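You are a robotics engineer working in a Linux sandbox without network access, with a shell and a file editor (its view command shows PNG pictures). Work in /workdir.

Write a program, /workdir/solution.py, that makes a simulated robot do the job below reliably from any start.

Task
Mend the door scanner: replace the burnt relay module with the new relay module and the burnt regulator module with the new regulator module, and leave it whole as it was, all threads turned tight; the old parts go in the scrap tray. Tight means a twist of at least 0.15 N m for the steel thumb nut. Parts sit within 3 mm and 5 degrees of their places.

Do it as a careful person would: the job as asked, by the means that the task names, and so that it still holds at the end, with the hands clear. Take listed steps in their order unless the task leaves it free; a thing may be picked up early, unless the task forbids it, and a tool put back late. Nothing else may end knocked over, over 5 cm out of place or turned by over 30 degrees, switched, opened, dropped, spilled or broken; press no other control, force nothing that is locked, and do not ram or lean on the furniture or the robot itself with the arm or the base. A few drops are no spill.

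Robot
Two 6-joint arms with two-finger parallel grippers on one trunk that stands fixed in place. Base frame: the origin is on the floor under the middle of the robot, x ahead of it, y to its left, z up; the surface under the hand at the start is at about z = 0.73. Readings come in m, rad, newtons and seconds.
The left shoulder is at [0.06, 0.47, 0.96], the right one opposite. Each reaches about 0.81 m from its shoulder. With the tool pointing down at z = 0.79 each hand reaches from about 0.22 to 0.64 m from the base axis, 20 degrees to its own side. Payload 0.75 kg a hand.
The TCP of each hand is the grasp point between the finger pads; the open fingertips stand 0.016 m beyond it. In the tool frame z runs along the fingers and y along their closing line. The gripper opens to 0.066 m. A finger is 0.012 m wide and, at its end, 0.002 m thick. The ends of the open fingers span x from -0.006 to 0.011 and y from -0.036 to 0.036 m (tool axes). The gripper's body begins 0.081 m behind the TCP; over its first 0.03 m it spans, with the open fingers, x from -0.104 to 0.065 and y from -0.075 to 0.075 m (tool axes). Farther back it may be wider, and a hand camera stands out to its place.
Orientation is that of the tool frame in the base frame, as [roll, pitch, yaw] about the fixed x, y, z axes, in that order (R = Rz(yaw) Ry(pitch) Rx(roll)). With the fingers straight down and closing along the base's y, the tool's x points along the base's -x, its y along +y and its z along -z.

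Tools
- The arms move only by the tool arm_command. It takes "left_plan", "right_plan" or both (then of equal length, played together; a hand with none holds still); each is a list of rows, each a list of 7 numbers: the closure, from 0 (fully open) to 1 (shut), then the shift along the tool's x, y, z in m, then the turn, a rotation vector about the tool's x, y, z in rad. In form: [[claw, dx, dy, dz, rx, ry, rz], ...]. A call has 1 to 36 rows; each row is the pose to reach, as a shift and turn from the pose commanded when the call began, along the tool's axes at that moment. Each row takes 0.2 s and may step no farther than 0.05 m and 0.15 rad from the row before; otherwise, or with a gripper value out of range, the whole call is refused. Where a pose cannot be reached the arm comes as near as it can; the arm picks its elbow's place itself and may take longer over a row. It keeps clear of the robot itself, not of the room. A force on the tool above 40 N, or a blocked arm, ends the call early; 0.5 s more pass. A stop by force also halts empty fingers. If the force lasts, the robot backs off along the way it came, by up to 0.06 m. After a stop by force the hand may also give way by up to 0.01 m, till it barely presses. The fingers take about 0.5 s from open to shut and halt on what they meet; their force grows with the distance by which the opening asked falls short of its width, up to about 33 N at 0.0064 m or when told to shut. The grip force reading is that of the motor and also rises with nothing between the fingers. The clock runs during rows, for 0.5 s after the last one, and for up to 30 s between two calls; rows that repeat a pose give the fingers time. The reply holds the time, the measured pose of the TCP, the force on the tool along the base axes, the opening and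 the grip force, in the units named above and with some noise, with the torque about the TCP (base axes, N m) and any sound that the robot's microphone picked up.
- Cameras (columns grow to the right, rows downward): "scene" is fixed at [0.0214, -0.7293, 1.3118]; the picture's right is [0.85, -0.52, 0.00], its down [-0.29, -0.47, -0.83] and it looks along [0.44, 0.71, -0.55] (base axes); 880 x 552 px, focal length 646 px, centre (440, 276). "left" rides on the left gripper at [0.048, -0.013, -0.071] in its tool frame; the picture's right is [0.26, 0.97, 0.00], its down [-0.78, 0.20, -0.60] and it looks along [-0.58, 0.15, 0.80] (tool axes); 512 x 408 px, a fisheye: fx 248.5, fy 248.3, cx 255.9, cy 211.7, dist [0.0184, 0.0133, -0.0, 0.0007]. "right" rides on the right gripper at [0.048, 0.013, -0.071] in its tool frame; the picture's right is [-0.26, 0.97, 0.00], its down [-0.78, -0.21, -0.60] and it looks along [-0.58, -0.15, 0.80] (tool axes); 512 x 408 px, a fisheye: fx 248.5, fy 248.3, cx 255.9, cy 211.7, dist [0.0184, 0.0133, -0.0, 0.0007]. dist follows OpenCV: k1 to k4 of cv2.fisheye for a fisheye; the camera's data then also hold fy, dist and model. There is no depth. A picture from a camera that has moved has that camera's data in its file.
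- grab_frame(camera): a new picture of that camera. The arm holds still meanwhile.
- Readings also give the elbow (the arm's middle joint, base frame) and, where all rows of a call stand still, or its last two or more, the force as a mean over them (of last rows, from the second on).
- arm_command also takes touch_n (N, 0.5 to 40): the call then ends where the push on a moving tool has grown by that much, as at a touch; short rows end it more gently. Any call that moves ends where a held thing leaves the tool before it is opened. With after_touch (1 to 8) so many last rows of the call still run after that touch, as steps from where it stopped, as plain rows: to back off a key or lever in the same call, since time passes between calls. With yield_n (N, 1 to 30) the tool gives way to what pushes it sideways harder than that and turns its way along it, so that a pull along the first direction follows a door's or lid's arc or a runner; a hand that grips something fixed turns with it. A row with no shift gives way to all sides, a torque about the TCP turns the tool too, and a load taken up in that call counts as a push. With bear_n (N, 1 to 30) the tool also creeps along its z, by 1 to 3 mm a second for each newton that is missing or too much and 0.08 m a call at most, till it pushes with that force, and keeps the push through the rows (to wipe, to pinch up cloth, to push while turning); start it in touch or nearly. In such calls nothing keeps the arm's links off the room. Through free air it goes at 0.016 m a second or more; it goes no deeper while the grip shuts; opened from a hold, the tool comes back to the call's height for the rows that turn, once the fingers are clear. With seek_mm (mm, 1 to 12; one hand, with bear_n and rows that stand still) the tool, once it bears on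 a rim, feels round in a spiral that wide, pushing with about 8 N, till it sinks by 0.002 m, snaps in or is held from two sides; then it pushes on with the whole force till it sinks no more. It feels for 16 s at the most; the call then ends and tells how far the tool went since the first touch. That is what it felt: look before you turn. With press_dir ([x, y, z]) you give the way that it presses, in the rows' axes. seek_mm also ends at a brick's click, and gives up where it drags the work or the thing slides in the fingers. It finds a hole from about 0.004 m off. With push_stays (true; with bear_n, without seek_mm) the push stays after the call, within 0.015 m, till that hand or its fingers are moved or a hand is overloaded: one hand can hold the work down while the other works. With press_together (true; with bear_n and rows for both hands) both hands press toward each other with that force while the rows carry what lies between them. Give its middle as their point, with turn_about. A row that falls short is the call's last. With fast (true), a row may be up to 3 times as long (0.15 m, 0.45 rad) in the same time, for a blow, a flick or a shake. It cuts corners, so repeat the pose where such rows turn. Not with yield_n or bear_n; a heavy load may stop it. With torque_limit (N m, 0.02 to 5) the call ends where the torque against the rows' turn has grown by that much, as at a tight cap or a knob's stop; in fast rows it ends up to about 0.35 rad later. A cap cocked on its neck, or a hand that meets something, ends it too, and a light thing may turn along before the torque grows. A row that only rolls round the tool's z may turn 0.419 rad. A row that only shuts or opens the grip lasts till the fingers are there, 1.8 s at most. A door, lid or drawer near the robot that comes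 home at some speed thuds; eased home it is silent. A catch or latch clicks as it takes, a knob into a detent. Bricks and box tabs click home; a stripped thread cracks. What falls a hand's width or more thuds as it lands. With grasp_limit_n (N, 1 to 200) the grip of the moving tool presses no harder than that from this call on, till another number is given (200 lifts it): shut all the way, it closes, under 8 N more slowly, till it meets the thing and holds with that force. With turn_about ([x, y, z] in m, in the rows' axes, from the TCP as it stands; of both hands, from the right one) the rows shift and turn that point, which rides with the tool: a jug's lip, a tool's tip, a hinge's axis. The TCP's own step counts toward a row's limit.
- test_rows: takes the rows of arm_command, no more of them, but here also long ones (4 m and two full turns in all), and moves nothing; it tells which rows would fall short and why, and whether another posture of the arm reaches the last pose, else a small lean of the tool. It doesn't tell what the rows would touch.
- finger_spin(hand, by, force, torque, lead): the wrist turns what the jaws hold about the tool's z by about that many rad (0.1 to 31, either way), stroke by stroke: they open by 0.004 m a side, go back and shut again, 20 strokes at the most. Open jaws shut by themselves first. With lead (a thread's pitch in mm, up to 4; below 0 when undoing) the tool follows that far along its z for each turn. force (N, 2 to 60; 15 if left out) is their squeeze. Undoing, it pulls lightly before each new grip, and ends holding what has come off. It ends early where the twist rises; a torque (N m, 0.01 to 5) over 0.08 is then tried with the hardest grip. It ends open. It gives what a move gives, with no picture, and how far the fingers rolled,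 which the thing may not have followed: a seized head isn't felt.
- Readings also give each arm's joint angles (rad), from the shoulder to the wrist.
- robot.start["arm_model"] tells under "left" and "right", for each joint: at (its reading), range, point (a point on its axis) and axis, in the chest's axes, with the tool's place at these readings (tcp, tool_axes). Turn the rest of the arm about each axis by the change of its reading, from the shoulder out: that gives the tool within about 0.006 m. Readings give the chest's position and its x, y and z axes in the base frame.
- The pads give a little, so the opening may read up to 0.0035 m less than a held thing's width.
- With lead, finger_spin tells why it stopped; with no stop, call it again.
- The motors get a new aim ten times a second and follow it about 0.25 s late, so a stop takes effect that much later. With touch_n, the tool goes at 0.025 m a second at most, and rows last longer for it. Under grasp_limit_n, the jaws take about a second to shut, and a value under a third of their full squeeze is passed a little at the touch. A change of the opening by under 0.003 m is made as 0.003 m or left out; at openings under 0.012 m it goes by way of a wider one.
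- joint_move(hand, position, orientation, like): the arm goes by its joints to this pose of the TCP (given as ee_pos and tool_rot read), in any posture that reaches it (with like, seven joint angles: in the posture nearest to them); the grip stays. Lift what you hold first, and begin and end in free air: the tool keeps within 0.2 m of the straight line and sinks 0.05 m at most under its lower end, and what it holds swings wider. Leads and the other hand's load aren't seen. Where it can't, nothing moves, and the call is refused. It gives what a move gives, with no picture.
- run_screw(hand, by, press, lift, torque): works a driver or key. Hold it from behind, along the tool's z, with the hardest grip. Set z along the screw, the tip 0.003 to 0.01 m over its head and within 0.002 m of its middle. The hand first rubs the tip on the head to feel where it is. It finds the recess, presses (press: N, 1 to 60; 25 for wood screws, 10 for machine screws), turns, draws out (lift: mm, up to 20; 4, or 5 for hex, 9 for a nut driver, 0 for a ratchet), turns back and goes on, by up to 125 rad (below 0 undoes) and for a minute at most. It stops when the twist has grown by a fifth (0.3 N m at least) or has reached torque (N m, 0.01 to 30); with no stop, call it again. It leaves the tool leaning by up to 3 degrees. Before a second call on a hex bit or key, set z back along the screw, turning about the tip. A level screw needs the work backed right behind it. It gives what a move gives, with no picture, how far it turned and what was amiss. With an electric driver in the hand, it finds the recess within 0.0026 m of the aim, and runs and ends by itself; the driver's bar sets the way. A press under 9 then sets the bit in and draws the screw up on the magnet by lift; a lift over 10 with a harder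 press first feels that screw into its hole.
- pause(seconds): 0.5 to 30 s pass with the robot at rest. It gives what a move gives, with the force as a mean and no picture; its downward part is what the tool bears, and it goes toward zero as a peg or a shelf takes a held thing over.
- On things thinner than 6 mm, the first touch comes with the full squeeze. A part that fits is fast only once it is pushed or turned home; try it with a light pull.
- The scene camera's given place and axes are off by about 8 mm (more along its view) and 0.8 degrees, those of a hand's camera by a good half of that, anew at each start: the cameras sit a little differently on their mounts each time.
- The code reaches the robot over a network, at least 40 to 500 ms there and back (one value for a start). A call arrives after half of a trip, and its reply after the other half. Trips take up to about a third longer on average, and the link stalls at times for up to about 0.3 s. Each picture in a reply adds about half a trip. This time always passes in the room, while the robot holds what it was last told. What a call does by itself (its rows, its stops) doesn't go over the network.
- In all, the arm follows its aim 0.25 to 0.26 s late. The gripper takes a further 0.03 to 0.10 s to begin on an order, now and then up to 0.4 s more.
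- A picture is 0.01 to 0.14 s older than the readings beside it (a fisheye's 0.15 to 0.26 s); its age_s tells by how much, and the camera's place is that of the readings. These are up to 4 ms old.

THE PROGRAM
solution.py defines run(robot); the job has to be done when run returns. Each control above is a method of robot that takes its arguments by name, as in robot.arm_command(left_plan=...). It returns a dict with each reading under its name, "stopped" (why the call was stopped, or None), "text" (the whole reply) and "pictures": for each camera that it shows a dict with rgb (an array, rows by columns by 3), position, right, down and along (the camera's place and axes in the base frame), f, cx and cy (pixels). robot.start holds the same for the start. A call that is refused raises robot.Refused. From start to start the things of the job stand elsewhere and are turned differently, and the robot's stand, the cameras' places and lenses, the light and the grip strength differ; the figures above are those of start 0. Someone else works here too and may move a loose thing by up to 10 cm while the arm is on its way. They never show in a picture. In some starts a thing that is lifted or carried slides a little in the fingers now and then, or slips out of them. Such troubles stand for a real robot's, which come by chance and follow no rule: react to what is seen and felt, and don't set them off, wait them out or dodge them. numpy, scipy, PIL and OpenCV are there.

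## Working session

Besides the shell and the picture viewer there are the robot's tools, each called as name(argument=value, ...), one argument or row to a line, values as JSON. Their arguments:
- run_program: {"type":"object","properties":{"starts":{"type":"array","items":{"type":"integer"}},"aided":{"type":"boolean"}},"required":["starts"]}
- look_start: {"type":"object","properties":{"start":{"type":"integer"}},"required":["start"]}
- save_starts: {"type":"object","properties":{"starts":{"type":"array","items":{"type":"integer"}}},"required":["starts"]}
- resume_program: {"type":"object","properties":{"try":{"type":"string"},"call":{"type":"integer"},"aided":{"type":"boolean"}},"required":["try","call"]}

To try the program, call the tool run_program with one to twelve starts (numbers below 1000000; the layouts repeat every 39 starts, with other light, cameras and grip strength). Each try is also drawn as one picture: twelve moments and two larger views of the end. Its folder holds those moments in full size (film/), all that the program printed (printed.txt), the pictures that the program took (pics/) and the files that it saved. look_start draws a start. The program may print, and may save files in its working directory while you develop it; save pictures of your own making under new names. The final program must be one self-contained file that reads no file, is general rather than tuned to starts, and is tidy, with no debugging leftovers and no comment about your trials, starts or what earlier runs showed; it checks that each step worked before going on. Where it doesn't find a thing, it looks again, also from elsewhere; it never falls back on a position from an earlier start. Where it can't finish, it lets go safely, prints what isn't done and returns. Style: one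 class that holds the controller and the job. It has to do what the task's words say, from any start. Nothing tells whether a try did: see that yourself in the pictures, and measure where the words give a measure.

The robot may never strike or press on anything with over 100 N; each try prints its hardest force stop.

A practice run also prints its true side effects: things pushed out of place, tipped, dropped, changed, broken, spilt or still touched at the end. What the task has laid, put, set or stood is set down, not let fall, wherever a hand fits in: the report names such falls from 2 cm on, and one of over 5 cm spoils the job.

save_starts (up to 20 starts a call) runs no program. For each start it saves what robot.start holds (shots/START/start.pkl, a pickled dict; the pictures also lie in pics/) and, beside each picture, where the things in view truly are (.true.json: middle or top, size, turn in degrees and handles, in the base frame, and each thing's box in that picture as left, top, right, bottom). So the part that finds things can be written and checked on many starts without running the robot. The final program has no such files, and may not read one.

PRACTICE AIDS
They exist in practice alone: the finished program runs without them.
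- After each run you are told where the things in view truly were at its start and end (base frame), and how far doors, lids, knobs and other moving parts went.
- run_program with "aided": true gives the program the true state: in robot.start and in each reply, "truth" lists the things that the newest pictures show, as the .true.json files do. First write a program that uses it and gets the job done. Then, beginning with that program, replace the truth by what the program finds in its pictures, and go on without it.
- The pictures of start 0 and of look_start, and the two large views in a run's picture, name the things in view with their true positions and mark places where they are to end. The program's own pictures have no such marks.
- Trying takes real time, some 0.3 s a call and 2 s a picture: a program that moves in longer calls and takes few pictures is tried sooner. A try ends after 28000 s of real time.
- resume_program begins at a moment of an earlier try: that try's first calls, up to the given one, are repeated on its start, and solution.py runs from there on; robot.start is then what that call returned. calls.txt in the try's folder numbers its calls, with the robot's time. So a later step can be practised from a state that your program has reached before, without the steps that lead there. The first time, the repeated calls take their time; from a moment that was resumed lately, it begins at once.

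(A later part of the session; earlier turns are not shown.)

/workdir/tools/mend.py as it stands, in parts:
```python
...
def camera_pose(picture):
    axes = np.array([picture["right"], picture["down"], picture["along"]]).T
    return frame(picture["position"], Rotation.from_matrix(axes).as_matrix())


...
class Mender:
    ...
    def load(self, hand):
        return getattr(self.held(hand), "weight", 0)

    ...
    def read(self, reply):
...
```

run_program(
  starts=[186,187,188,189,190,191,192],
)

```text
start 186: the program ran to its end; ended at 1366 s after 919 calls; force stops 0; side effects: none; picture: runs/070_start186/film.png
truly, at the start (base frame, m): scanner cover middle [0.469, -0.065, 0.774], turned -90.0 degrees; new relay module middle [0.337, 0.125, 0.753], turned 65.0 degrees; new regulator module middle [0.432, 0.145, 0.753], turned -109.0 degrees; steel thumb nut middle [0.468, 0.001, 0.808], turned -90.0 degrees; steel thumb nut middle [0.469, -0.131, 0.808], turned -90.0 degrees; door scrap top [0.379, -0.365, 0.745], turned -90.0 degrees; scrap tray middle [0.379, -0.365, 0.755], turned -90.0 degrees; scanner back plate middle [0.469, -0.065, 0.776], turned -90.0 degrees; grey project board middle [0.456, -0.065, 0.735], turned -90.0 degrees
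truly, at the end (base frame, m): scanner cover middle [0.467, -0.064, 0.774], turned -90.0 degrees; steel thumb nut middle [0.467, 0.001, 0.808], turned -102.0 degrees; steel thumb nut middle [0.466, -0.131, 0.808], turned -29.0 degrees; burnt relay module middle [0.377, -0.332, 0.757], turned -91.0 degrees; burnt regulator module middle [0.379, -0.397, 0.757], turned -90.0 degrees; door scrap top [0.379, -0.365, 0.745], turned -90.0 degrees; scrap tray middle [0.379, -0.365, 0.755], turned -90.0 degrees; scanner back plate middle [0.467, -0.065, 0.776], turned -90.0 degrees; grey project board middle [0.456, -0.065, 0.735], turned -90.0 degrees
The scanner is mended.

start 187: the program ran to its end; ended at 1444 s after 901 calls; force stops 0; side effects: none; picture: runs/070_start187/film.png
truly, at the start (base frame, m): scanner cover middle [0.418, -0.115, 0.774], turned -90.0 degrees; new relay module middle [0.267, 0.012, 0.753], turned 111.0 degrees; new regulator module middle [0.408, 0.11, 0.753], turned -52.0 degrees; steel thumb nut middle [0.418, -0.049, 0.808], turned -90.0 degrees; steel thumb nut middle [0.418, -0.181, 0.808], turned -90.0 degrees; door scrap top [0.329, -0.415, 0.745], turned -90.0 degrees; scrap tray middle [0.329, -0.415, 0.755], turned -90.0 degrees; scanner back plate middle [0.418, -0.115, 0.776], turned -90.0 degrees; grey project board middle [0.406, -0.115, 0.735], turned -90.0 degrees; leaflet middle [0.676, -0.115, 0.863], turned -90.0 degrees
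truly, at the end (base frame, m): scanner cover middle [0.42, -0.115, 0.774], turned -90.0 degrees; steel thumb nut middle [0.421, -0.049, 0.808], turned -106.0 degrees; steel thumb nut middle [0.42, -0.181, 0.808], turned -43.0 degrees; burnt relay module middle [0.325, -0.382, 0.757], turned -89.0 degrees; burnt regulator module middle [0.327, -0.447, 0.757], turned -90.0 degrees; door scrap top [0.328, -0.415, 0.745], turned -90.0 degrees; scrap tray middle [0.328, -0.415, 0.755], turned -90.0 degrees; scanner back plate middle [0.42, -0.115, 0.776], turned -90.0 degrees; grey project board middle [0.406, -0.115, 0.735], turned -90.0 degrees; leaflet middle [0.676, -0.115, 0.863], turned -90.0 degrees; blue plug middle [0.424, 0.642, 0.736], turned 90.0 degrees
The scanner is mended.

start 188: the program ran to its end; ended at 1523 s after 879 calls; force stops 0; side effects: none; picture: runs/070_start188/film.png
truly, at the start (base frame, m): scanner cover middle [0.468, 0.035, 0.774], turned -90.0 degrees; new relay module middle [0.303, 0.198, 0.753], turned -108.0 degrees; new regulator module middle [0.431, 0.261, 0.753], turned 154.0 degrees; steel thumb nut middle [0.468, 0.101, 0.808], turned -90.0 degrees; steel thumb nut middle [0.469, -0.031, 0.808], turned -90.0 degrees; door scrap top [0.379, -0.265, 0.745], turned -90.0 degrees; scanner back plate middle [0.468, 0.035, 0.776], turned -90.0 degrees; grey project board middle [0.456, 0.035, 0.735], turned -90.0 degrees; scrap tray middle [0.379, -0.265, 0.755], turned -90.0 degrees; leaflet middle [0.734, 0.038, 0.863], turned -90.0 degrees
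truly, at the end (base frame, m): scanner cover middle [0.468, 0.037, 0.774], turned -90.0 degrees; steel thumb nut middle [0.467, 0.103, 0.808], turned -115.0 degrees; steel thumb nut middle [0.467, -0.029, 0.808], turned -47.0 degrees; burnt relay module middle [0.38, -0.231, 0.757], turned -90.0 degrees; burnt regulator module middle [0.38, -0.296, 0.757], turned -90.0 degrees; door scrap top [0.379, -0.265, 0.745], turned -90.0 degrees; scrap tray middle [0.379, -0.265, 0.755], turned -90.0 degrees; scanner back plate middle [0.467, 0.037, 0.776], turned -90.0 degrees; grey project board middle [0.456, 0.035, 0.735], turned -90.0 degrees
Trouble: the coil board has slipped out of the fingers
The scanner is mended.

start 189: the program ran to its end; ended at 1441 s after 936 calls; force stops 0; side effects: none; picture: runs/070_start189/film.png
truly, at the start (base frame, m): scanner cover middle [0.418, -0.015, 0.774], turned -90.0 degrees; new relay module middle [0.36, 0.161, 0.753], turned -160.0 degrees; new regulator module middle [0.398, 0.288, 0.753], turned 180.0 degrees; steel thumb nut middle [0.418, 0.051, 0.808], turned -90.0 degrees; steel thumb nut middle [0.418, -0.081, 0.808], turned -90.0 degrees; door scrap top [0.329, -0.315, 0.745], turned -90.0 degrees; scanner back plate middle [0.418, -0.015, 0.776], turned -90.0 degrees; grey project board middle [0.406, -0.015, 0.735], turned -90.0 degrees; scrap tray middle [0.329, -0.315, 0.755], turned -90.0 degrees; leaflet middle [0.678, -0.01, 0.863], turned -90.0 degrees
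truly, at the end (base frame, m): scanner cover middle [0.418, -0.014, 0.774], turned -89.0 degrees; steel thumb nut middle [0.416, 0.051, 0.808], turned -129.0 degrees; steel thumb nut middle [0.418, -0.081, 0.808], turned -26.0 degrees; burnt relay module middle [0.329, -0.28, 0.757], turned -91.0 degrees; burnt regulator module middle [0.33, -0.346, 0.757], turned -90.0 degrees; door scrap top [0.329, -0.315, 0.745], turned -90.0 degrees; scrap tray middle [0.329, -0.315, 0.755], turned -90.0 degrees; scanner back plate middle [0.417, -0.015, 0.776], turned -89.0 degrees; grey project board middle [0.406, -0.015, 0.735], turned -90.0 degrees
Trouble: the new regulator isn't where it was
The scanner is mended.

start 190: the program ran to its end; ended at 1796 s after 900 calls; force stops 0; side effects: none; picture: runs/070_start190/film.png
truly, at the start (base frame, m): scanner cover middle [0.468, 0.035, 0.774], turned -90.0 degrees; new relay module middle [0.332, 0.159, 0.753], turned -153.0 degrees; new regulator module middle [0.445, 0.284, 0.753], turned 143.0 degrees; steel thumb nut middle [0.468, 0.101, 0.808], turned -90.0 degrees; steel thumb nut middle [0.468, -0.031, 0.808], turned -90.0 degrees; door scrap top [0.379, -0.265, 0.745], turned -90.0 degrees; scrap tray middle [0.379, -0.265, 0.755], turned -90.0 degrees; scanner back plate middle [0.468, 0.035, 0.776], turned -90.0 degrees; grey project board middle [0.456, 0.035, 0.735], turned -90.0 degrees
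truly, at the end (base frame, m): scanner cover middle [0.465, 0.036, 0.774], turned -91.0 degrees; steel thumb nut middle [0.466, 0.103, 0.808], turned -111.0 degrees; steel thumb nut middle [0.462, -0.029, 0.808], turned -40.0 degrees; burnt relay module middle [0.38, -0.231, 0.757], turned -90.0 degrees; burnt regulator module middle [0.378, -0.296, 0.757], turned -91.0 degrees; door scrap top [0.379, -0.265, 0.745], turned -90.0 degrees; scrap tray middle [0.379, -0.265, 0.755], turned -90.0 degrees; scanner back plate middle [0.464, 0.037, 0.776], turned -91.0 degrees; grey project board middle [0.456, 0.035, 0.735], turned -90.0 degrees
The scanner is mended.

start 191: the program ran to its end; ended at 1706 s after 888 calls; force stops 0; side effects: none; picture: runs/070_start191/film.png
truly, at the start (base frame, m): scanner cover middle [0.518, 0.085, 0.774], turned -90.0 degrees; new relay module middle [0.401, 0.283, 0.753], turned -73.0 degrees; new regulator module middle [0.379, 0.381, 0.753], turned 117.0 degrees; steel thumb nut middle [0.518, 0.151, 0.808], turned -90.0 degrees; steel thumb nut middle [0.518, 0.019, 0.808], turned -90.0 degrees; door scrap top [0.429, -0.215, 0.745], turned -90.0 degrees; scanner back plate middle [0.518, 0.085, 0.776], turned -90.0 degrees; grey project board middle [0.506, 0.085, 0.735], turned -90.0 degrees; scrap tray middle [0.429, -0.215, 0.755], turned -90.0 degrees
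truly, at the end (base frame, m): scanner cover middle [0.515, 0.086, 0.774], turned -91.0 degrees; steel thumb nut middle [0.516, 0.153, 0.808], turned -118.0 degrees; steel thumb nut middle [0.515, 0.021, 0.808], turned 145.0 degrees; burnt relay module middle [0.43, -0.182, 0.757], turned -91.0 degrees; burnt regulator module middle [0.429, -0.246, 0.757], turned -90.0 degrees; door scrap top [0.429, -0.215, 0.745], turned -90.0 degrees; scrap tray middle [0.429, -0.215, 0.755], turned -90.0 degrees; scanner back plate middle [0.515, 0.087, 0.776], turned -91.0 degrees; grey project board middle [0.506, 0.085, 0.735], turned -90.0 degrees
The scanner is mended.

start 192: the program ran to its end; ended at 1586 s after 881 calls; force stops 0; side effects: none; picture: runs/070_start192/film.png
truly, at the start (base frame, m): scanner cover middle [0.418, -0.065, 0.774], turned -90.0 degrees; new relay module middle [0.332, 0.018, 0.753], turned 13.0 degrees; new regulator module middle [0.376, 0.252, 0.753], turned 79.0 degrees; steel thumb nut middle [0.418, 0.001, 0.808], turned -90.0 degrees; steel thumb nut middle [0.418, -0.131, 0.808], turned -90.0 degrees; door scrap top [0.329, -0.365, 0.745], turned -90.0 degrees; scrap tray middle [0.329, -0.365, 0.755], turned -90.0 degrees; scanner back plate middle [0.418, -0.065, 0.776], turned -90.0 degrees; grey project board middle [0.406, -0.065, 0.735], turned -90.0 degrees; leaflet middle [0.681, -0.077, 0.863], turned -90.0 degrees
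truly, at the end (base frame, m): scanner cover middle [0.418, -0.064, 0.774], turned -90.0 degrees; steel thumb nut middle [0.417, 0.002, 0.808], turned -148.0 degrees; steel thumb nut middle [0.417, -0.13, 0.808], turned -29.0 degrees; burnt relay module middle [0.328, -0.332, 0.757], turned -90.0 degrees; burnt regulator module middle [0.327, -0.396, 0.757], turned -90.0 degrees; door scrap top [0.329, -0.365, 0.745], turned -90.0 degrees; scrap tray middle [0.329, -0.365, 0.755], turned -90.0 degrees; scanner back plate middle [0.417, -0.064, 0.776], turned -90.0 degrees; grey project board middle [0.406, -0.065, 0.735], turned -90.0 degrees; leaflet middle [0.681, -0.077, 0.863], turned -90.0 degrees; blue plug middle [0.424, 0.692, 0.736], turned 90.0 degrees
Trouble: the cover has slipped out of the fingers
The scanner is mended.
```

```bash
cd /workdir && cat > tools/inside.py <<'EOF'
import sys,glob,re,cv2,numpy as np
dirs=sorted(d for p in sys.argv[1:] for d in glob.glob(f'/workdir/runs/{p}*'))
def crop(f,c,half,label,size=200):
    im=cv2.imread(f); y,x=np.array(c).astype(int)
    im=cv2.copyMakeBorder(im,half,half,half,half,cv2.BORDER_CONSTANT)[y:y+2*half,x:x+2*half]
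    im=cv2.resize(im,(size,size),interpolation=cv2.INTER_AREA)
    cv2.putText(im,label,(3,13),0,0.45,(0,255,255),1); return im
def masks(f):
    hsv=cv2.cvtColor(cv2.imread(f),cv2.COLOR_BGR2HSV); h,s,v=[hsv[...,k].astype(int) for k in range(3)]
    op=lambda m:cv2.morphologyEx(m.astype(np.uint8),cv2.MORPH_OPEN,np.ones((2,2)))>0
    return dict(green=op((h>55)&(h<90)&(s>100)&(v>30)),yellow=op((h>18)&(h<33)&(s>130)&(v>60)),red=op(((h<5)|(h>170))&(s>140)&(v>50)),orange=op((h>6)&(h<17)&(s>160)&(v>80)),blue=op((h>105)&(h<125)&(s>150)&(v>50)))
A,B,C=[],[],[]
for d in dirs:
    files=sorted((f for f in glob.glob(d+'/pics/*.png') if 'scene' not in f),key=lambda f:int(f.split('/')[-1].split('_')[0]))
    files=files[len(files)//2:]; a=None; rows=[]
    for i,f in enumerate(files):
        m=masks(f)
        n,lab,st,cen=cv2.connectedComponentsWithStats(cv2.dilate(m['green'].astype(np.uint8),np.ones((21,21))))
        if n<2: rows.append(None); continue
        k=1+np.argmax([(m['green']&(lab==j)).sum() for j in range(1,n)])
        g=(m['green']&(lab==k)).astype(np.uint8)
        hull=np.zeros_like(g); cv2.fillConvexPoly(hull,cv2.convexHull(cv2.findNonZero(g)),1); hull=hull>0
        c=np.argwhere(hull).mean(0); rows.append((hull.sum(),c,{k:(v&hull).sum() for k,v in m.items()}))
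        r=rows[-1][2]
        if 3000<hull.sum()<16000 and r['yellow']>120 and r['red']>120 and r['orange']<60 and np.hypot(c[0]-190,c[1]-256)<150: a=(i,c)
    tag=d[-3:]
    A.append(crop(files[a[0]],a[1],100,tag))
    later=[(i,r) for i,r in enumerate(rows) if i>a[0] and r and 2000<r[0]<16000 and r[2]['orange']>600 and np.hypot(r[1][0]-190,r[1][1]-256)<150]
    i,r=later[-1] if later else (a[0],(0,a[1]))
    B.append(crop(files[i],r[1],120,tag+('' if later else ' ?')))
    end=cv2.imread(sorted(glob.glob(d+'/film/*.png'))[-1]); end=cv2.resize(end,(320,200),interpolation=cv2.INTER_AREA); cv2.putText(end,tag,(3,13),0,0.45,(0,0,255),1); C.append(end)
for name,T,w in (('inside',A,8),('clamp',B,8),('ends',C,5)):
    while len(T)%w: T.append(T[0]*0)
    cv2.imwrite(f'/workdir/view/{name}.png',np.vstack([np.hstack(T[i:i+w]) for i in range(0,len(T),w)]))
EOF
./py tools/inside.py 067_ 068_ 069_ 070_; cat runs/06[789]_*/printed.txt runs/070_*/printed.txt | sort | uniq -c; grep -l slipped runs/06[789]_*/printed.txt runs/070_*/printed.txt | wc -l; for d in runs/06[789]_* runs/070_*; do cmp -s $d/solution.py solution.py || echo differs $d; done
```

```text
     39 The scanner is mended.
      3 Trouble: the coil board has slipped out of the fingers
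      1 Trouble: the coil board isn't where it was
      7 Trouble: the cover has slipped out of the fingers
      2 Trouble: the left nut has slipped out of the fingers
      3 Trouble: the new regulator isn't where it was
      1 Trouble: the right nut has slipped out of the fingers
9
Traceback (most recent call last):
  File "/workdir/tools/inside.py", line 27, in <module>
    A.append(crop(files[a[0]],a[1],100,tag))
                        ~^^^
TypeError: 'NoneType' object is not subscriptable
```

```bash
cd /workdir && python3 - <<'EOF'
p='tools/inside.py'; s=open(p).read()
s=s.replace("""    tag=d[-3:]
""","""    tag=d[-3:]
    if a is None:
        ok=[(min(r[2]['yellow'],r[2]['red']),i,r[1]) for i,r in enumerate(rows) if r and r[0]<20000 and r[2]['orange']<200]
        a=max(ok,key=lambda e:e[0])[1:]; tag+='*'
""")
open(p,'w').write(s)
EOF
./py tools/inside.py 067_ 068_ 069_ 070_; ls -la view/inside.png view/clamp.png view/ends.png
```

```text
-rw-r--r-- 1 agent agent 2115967 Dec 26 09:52 view/clamp.png
-rw-r--r-- 1 agent agent 3309406 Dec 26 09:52 view/ends.png
-rw-r--r-- 1 agent agent 2289613 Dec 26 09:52 view/inside.png
```

View /workdir/view/inside.png

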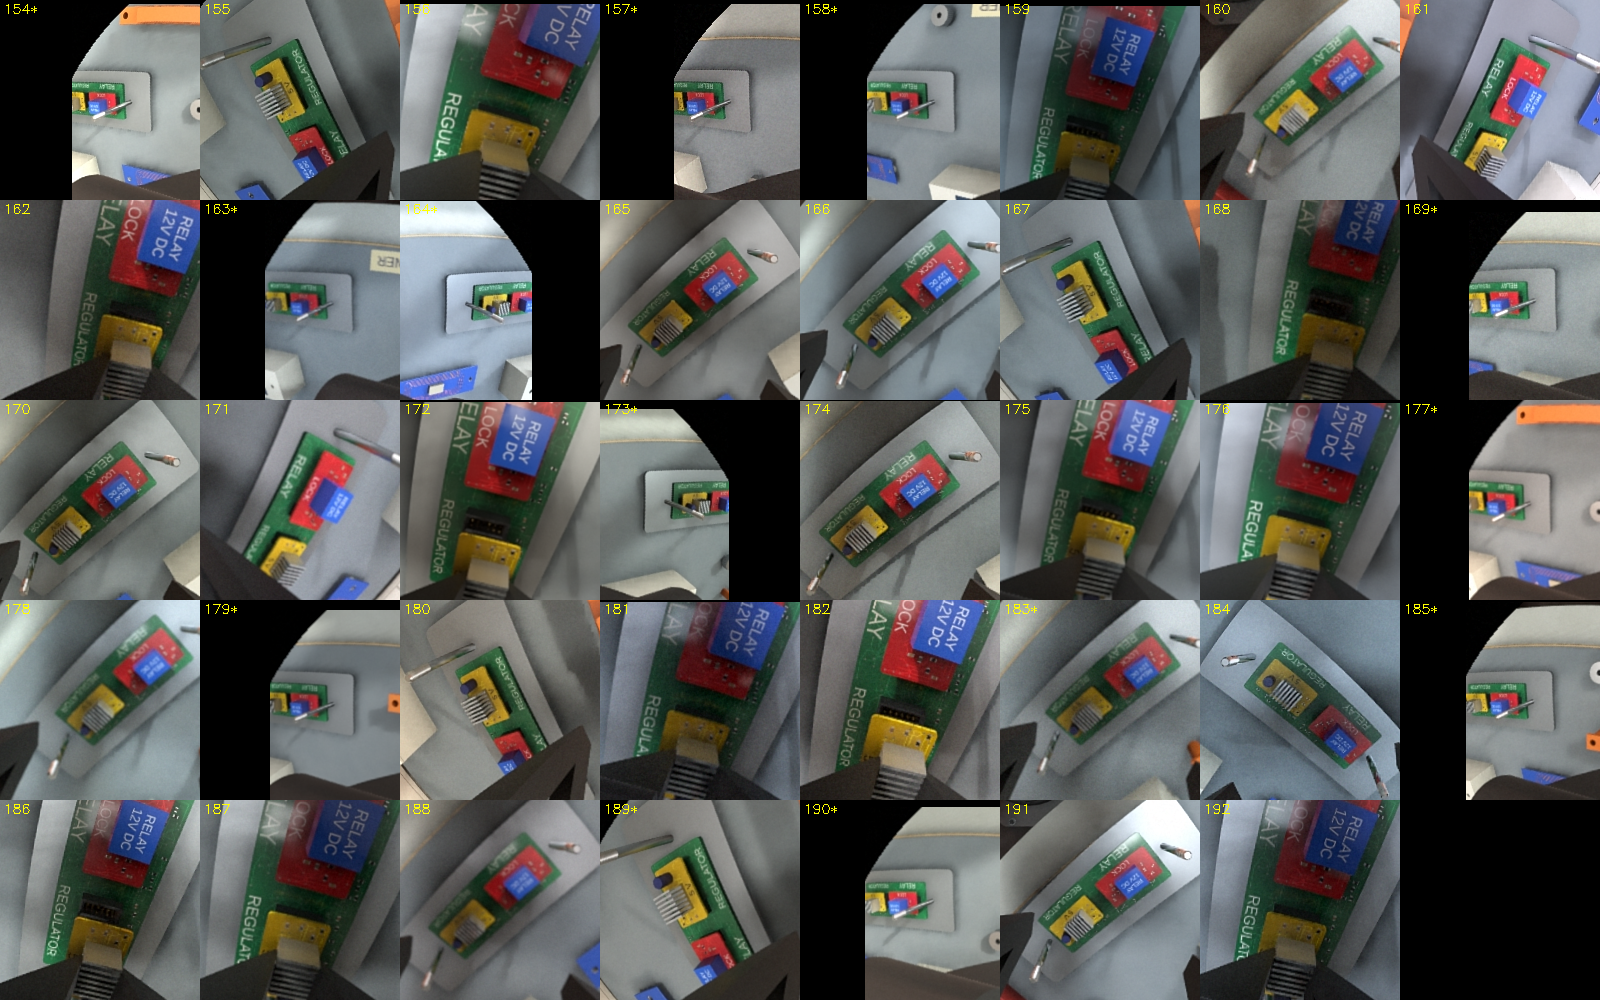

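View /workdir/view/clamp.png

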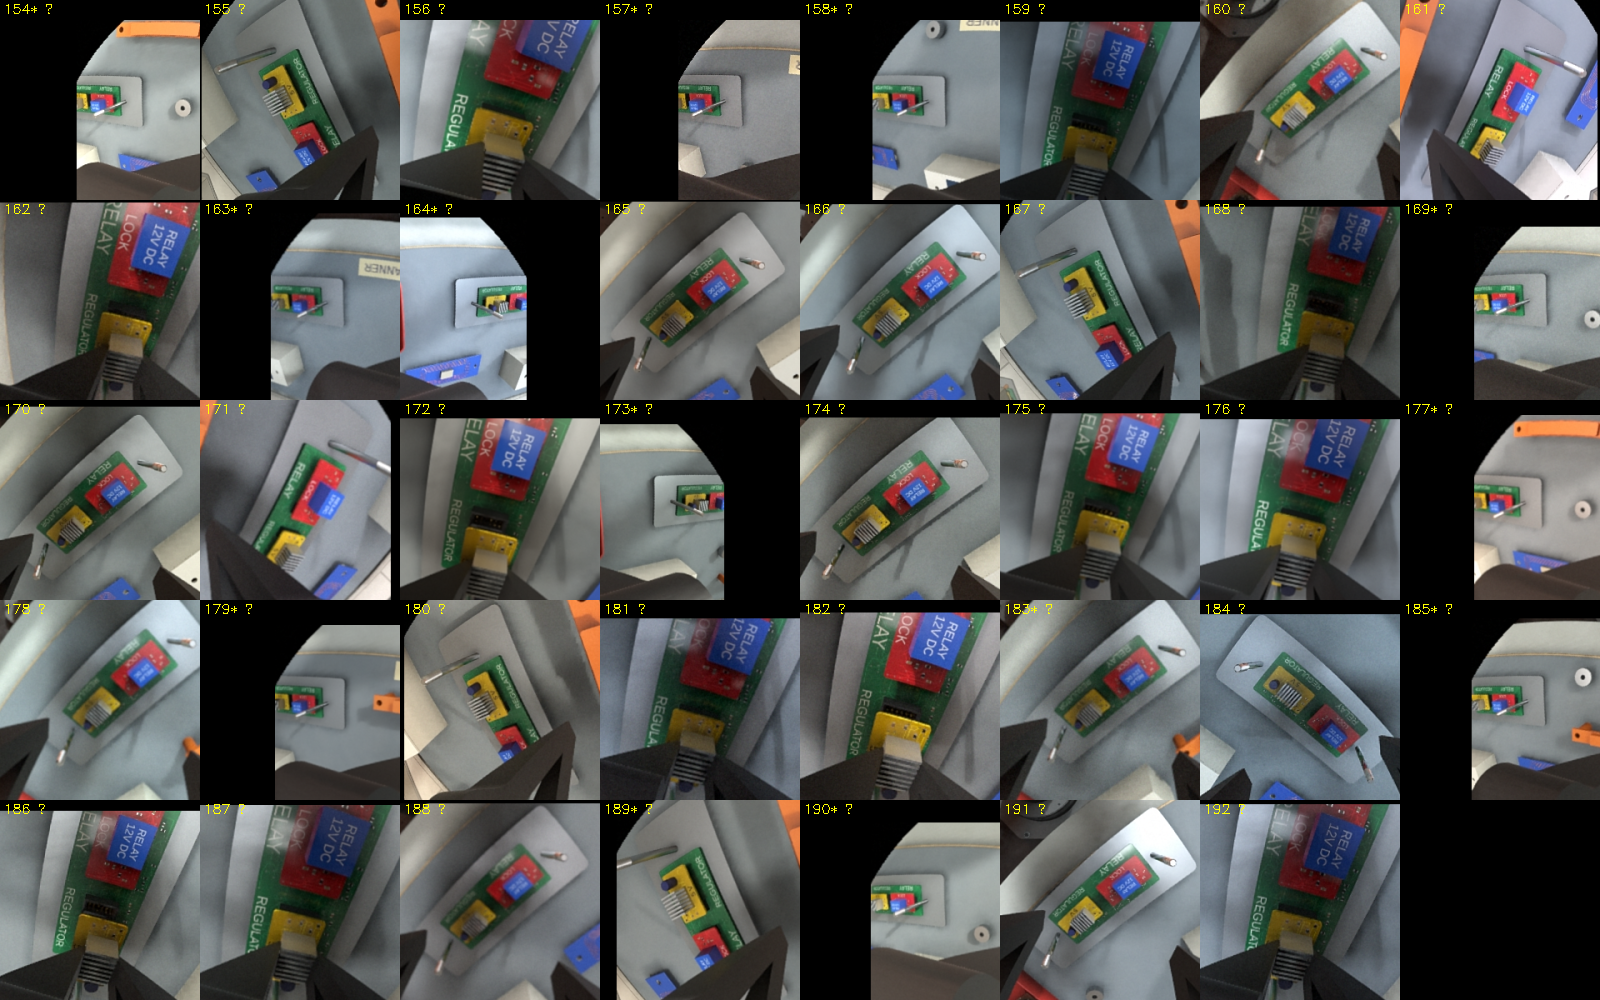

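View /workdir/view/ends.png

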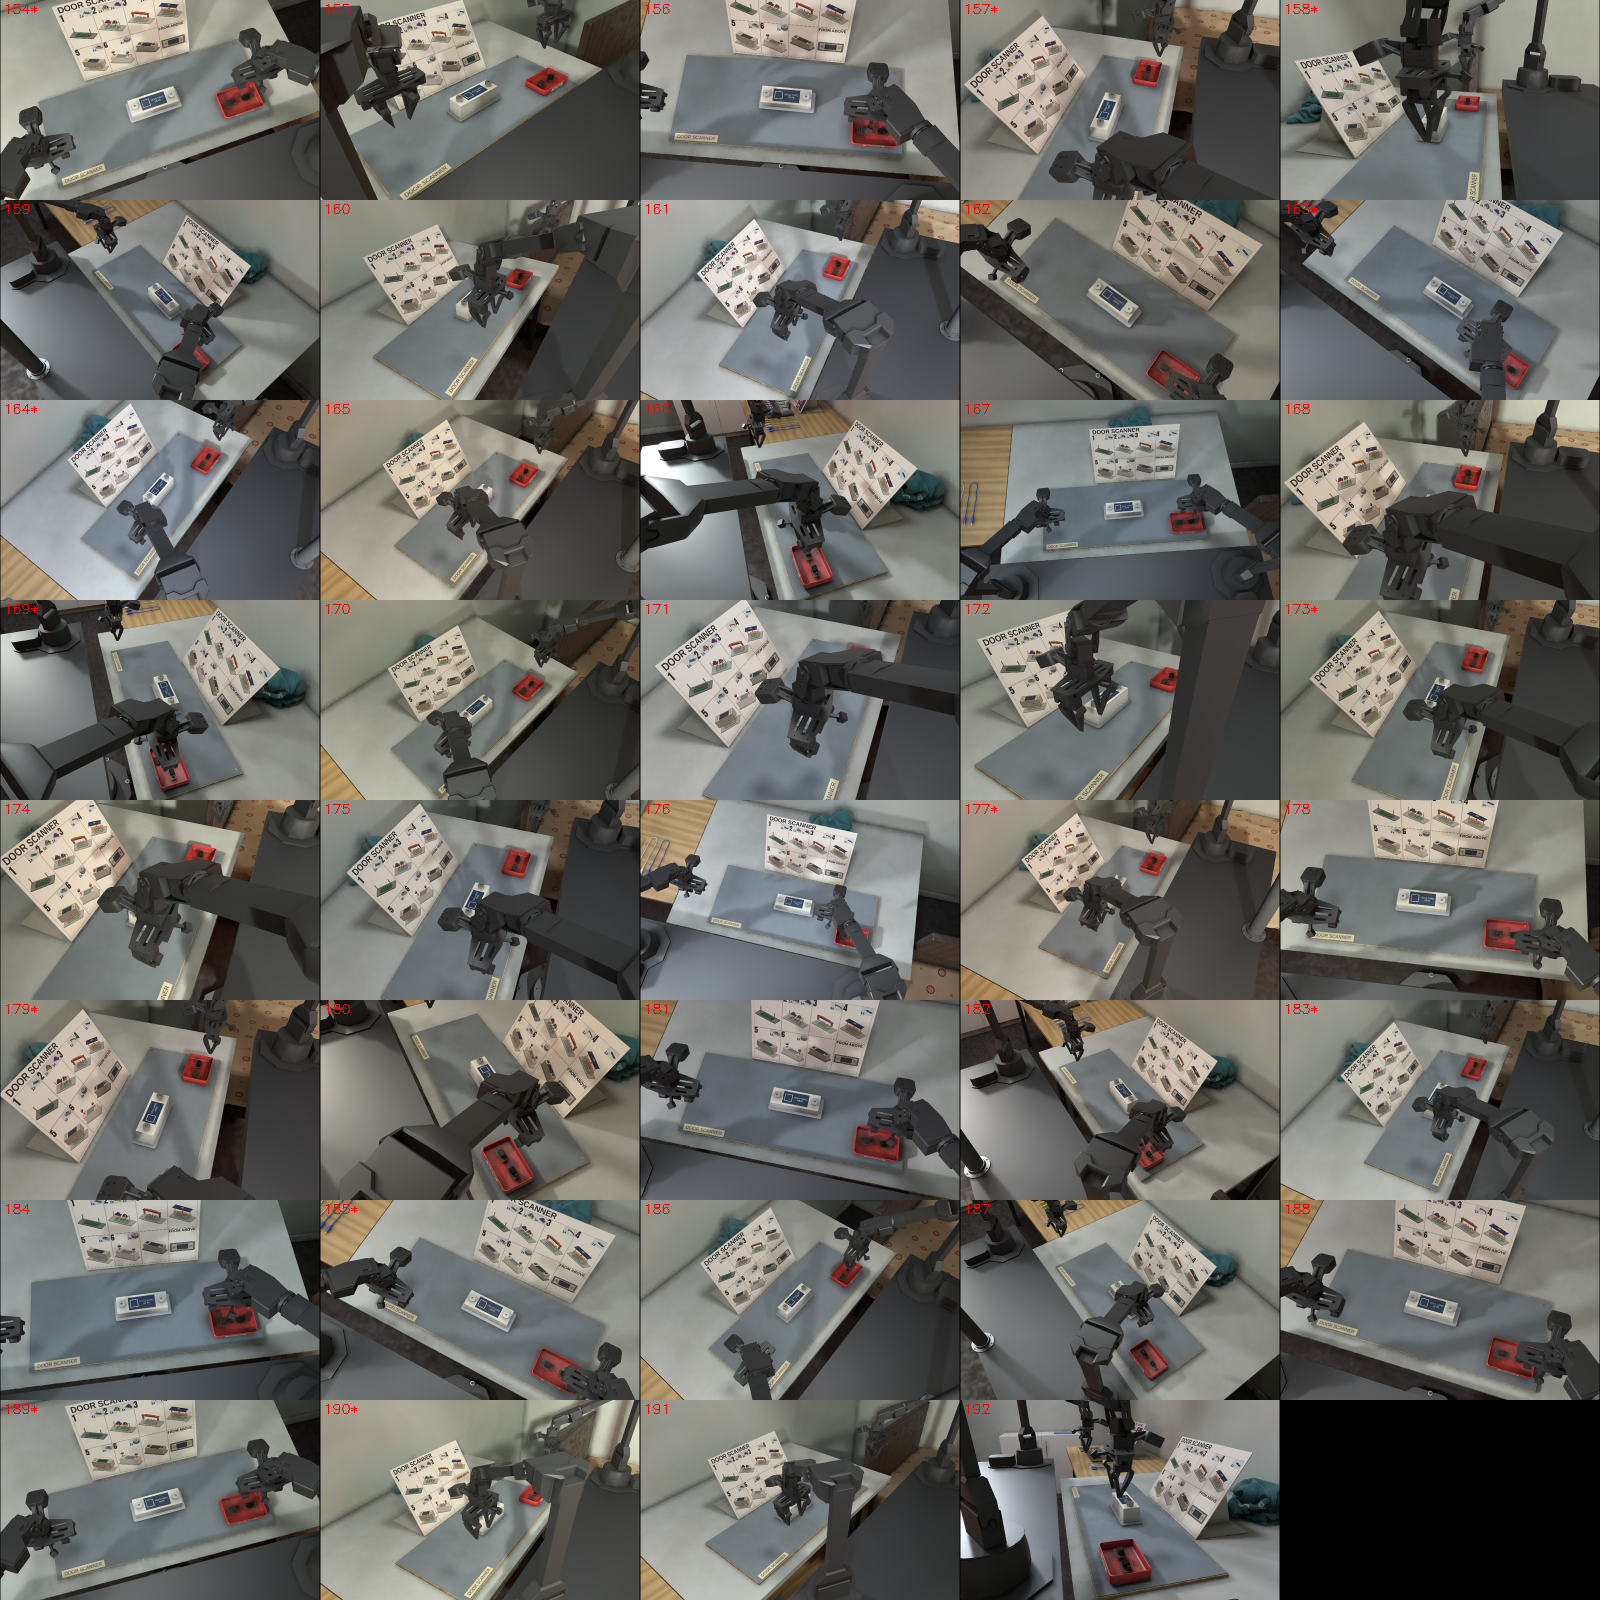

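```bash
cd /workdir && cat > tools/stack.py <<'EOF'
import sys,glob,json,cv2,numpy as np
dirs=sorted(d for p in sys.argv[1:] for d in glob.glob(f'/workdir/runs/{p}*'))
T=[]
for d in dirs:
    files=sorted((f for f in glob.glob(d+'/pics/*.png') if 'scene' not in f),key=lambda f:int(f.split('/')[-1].split('_')[0]))
    over=[]
    for f in files[len(files)//2:]:
        c=json.load(open(f[:-3]+'json')); p=np.array(c['position'])
        if 0.93<p[2]<1.0 and np.hypot(p[0]-.38,p[1])<0.085:
            im=cv2.imread(f)[40:300,110:400]; hsv=cv2.cvtColor(im,cv2.COLOR_BGR2HSV); h,s,v=[hsv[...,k].astype(int) for k in range(3)]
            core=np.zeros(h.shape,bool); core[50:210,60:230]=1
            over.append((im,(((h>55)&(h<90)&(s>80)&(v>25))&core).sum(),((h>5)&(h<19)&(s>130)&(v>60)&core).sum(),((h>103)&(h<125)&(s>140)&(v>40)&core).sum()))
    green=[o for o in over if o[1]>60]
    clamp=[o for o in green if o[2]>600 and o[3]<900]; coil=[o for o in over if o[3]>2200]
    for name,L in (('clamp',clamp),('coil',coil)):
        im=cv2.resize(L[-1][0],(160,144),interpolation=cv2.INTER_AREA) if L else np.zeros((144,160,3),np.uint8)
        cv2.putText(im,d[-3:],(3,13),0,0.45,(0,255,255),1); T.append(im)
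while len(T)%10: T.append(T[0]*0)
cv2.imwrite('/workdir/view/stack.png',np.vstack([np.hstack(T[i:i+10]) for i in range(0,len(T),10)]))
EOF
./py tools/stack.py 067_ 068_ 069_ 070_
```

```text
(no output)
```

View /workdir/view/stack.png

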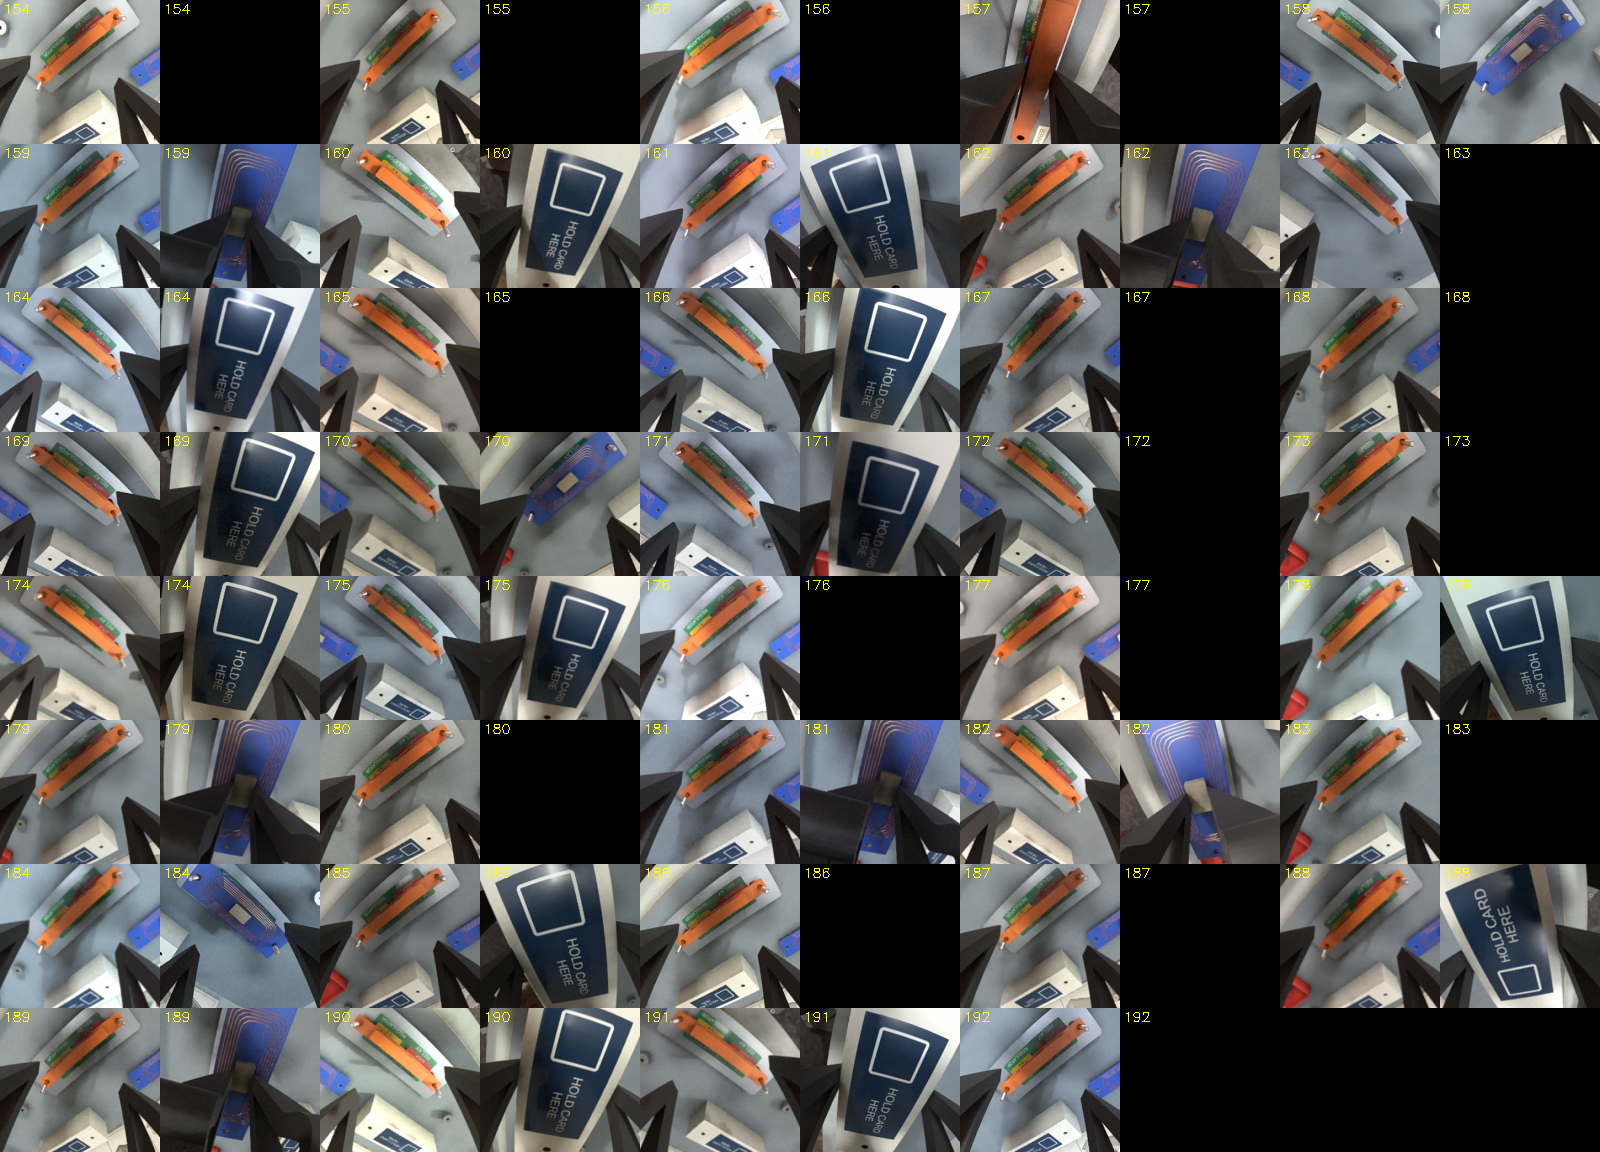

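```bash
cd /workdir && cat > tools/coil.py <<'EOF'
import sys,glob,json,cv2,numpy as np
dirs=sorted(d for p in sys.argv[1:] for d in glob.glob(f'/workdir/runs/{p}*'))
T=[]
for d in dirs:
    files=sorted((f for f in glob.glob(d+'/pics/*.png') if 'scene' not in f),key=lambda f:int(f.split('/')[-1].split('_')[0]))
    over=[]
    for f in files[len(files)//2:]:
        c=json.load(open(f[:-3]+'json')); p=np.array(c['position'])
        if 0.93<p[2]<1.0 and np.hypot(p[0]-.38,p[1])<0.085:
            im=cv2.imread(f)[20:280,110:400]; hsv=cv2.cvtColor(im,cv2.COLOR_BGR2HSV); h,s,v=[hsv[...,k].astype(int) for k in range(3)]
            blue=((h>108)&(h<130)&(s>95)&(v>55))
            core=np.zeros(h.shape,bool); core[60:190,85:205]=1
            dark=(v[190:260,115:175]<75).mean()
            over.append(((blue&core).sum()*(dark<0.25),im))
    im=cv2.resize(max(over,key=lambda o:o[0])[1],(200,180),interpolation=cv2.INTER_AREA)
    cv2.putText(im,d[-3:],(3,13),0,0.45,(0,255,255),1); T.append(im)
while len(T)%8: T.append(T[0]*0)
cv2.imwrite('/workdir/view/coil.png',np.vstack([np.hstack(T[i:i+8]) for i in range(0,len(T),8)]))
EOF
./py tools/coil.py 067_ 068_ 069_ 070_; cmp solution.py backup/solution_067.py && echo same; head -5 solution.py; tail -3 solution.py
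```

```text
same
"""Mend the door scanner: swap its two burnt modules for the new ones and close it up again.

The arms are soft and their readings are off, so all fine work goes by the hand cameras: models of the parts are
fitted to the edges in each picture, and one Kalman filter keeps the parts' poses together with the arms' errors.
A hand's pose is that of the point midway between its fingertips.

def run(robot):
    Mender(robot).mend()
```

View /workdir/view/coil.png

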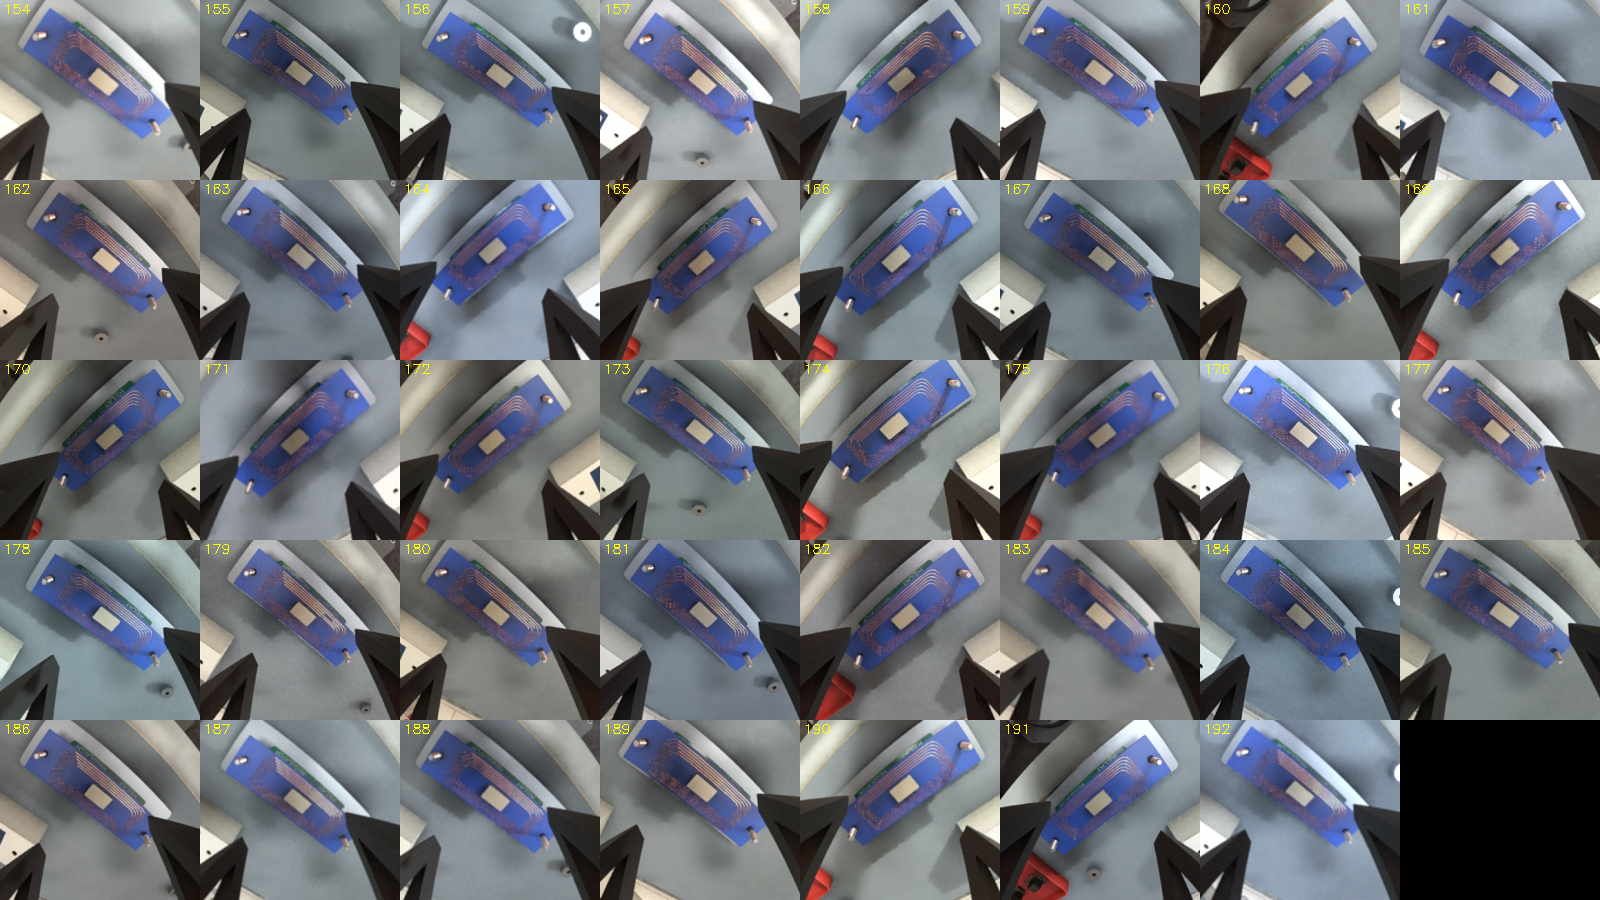

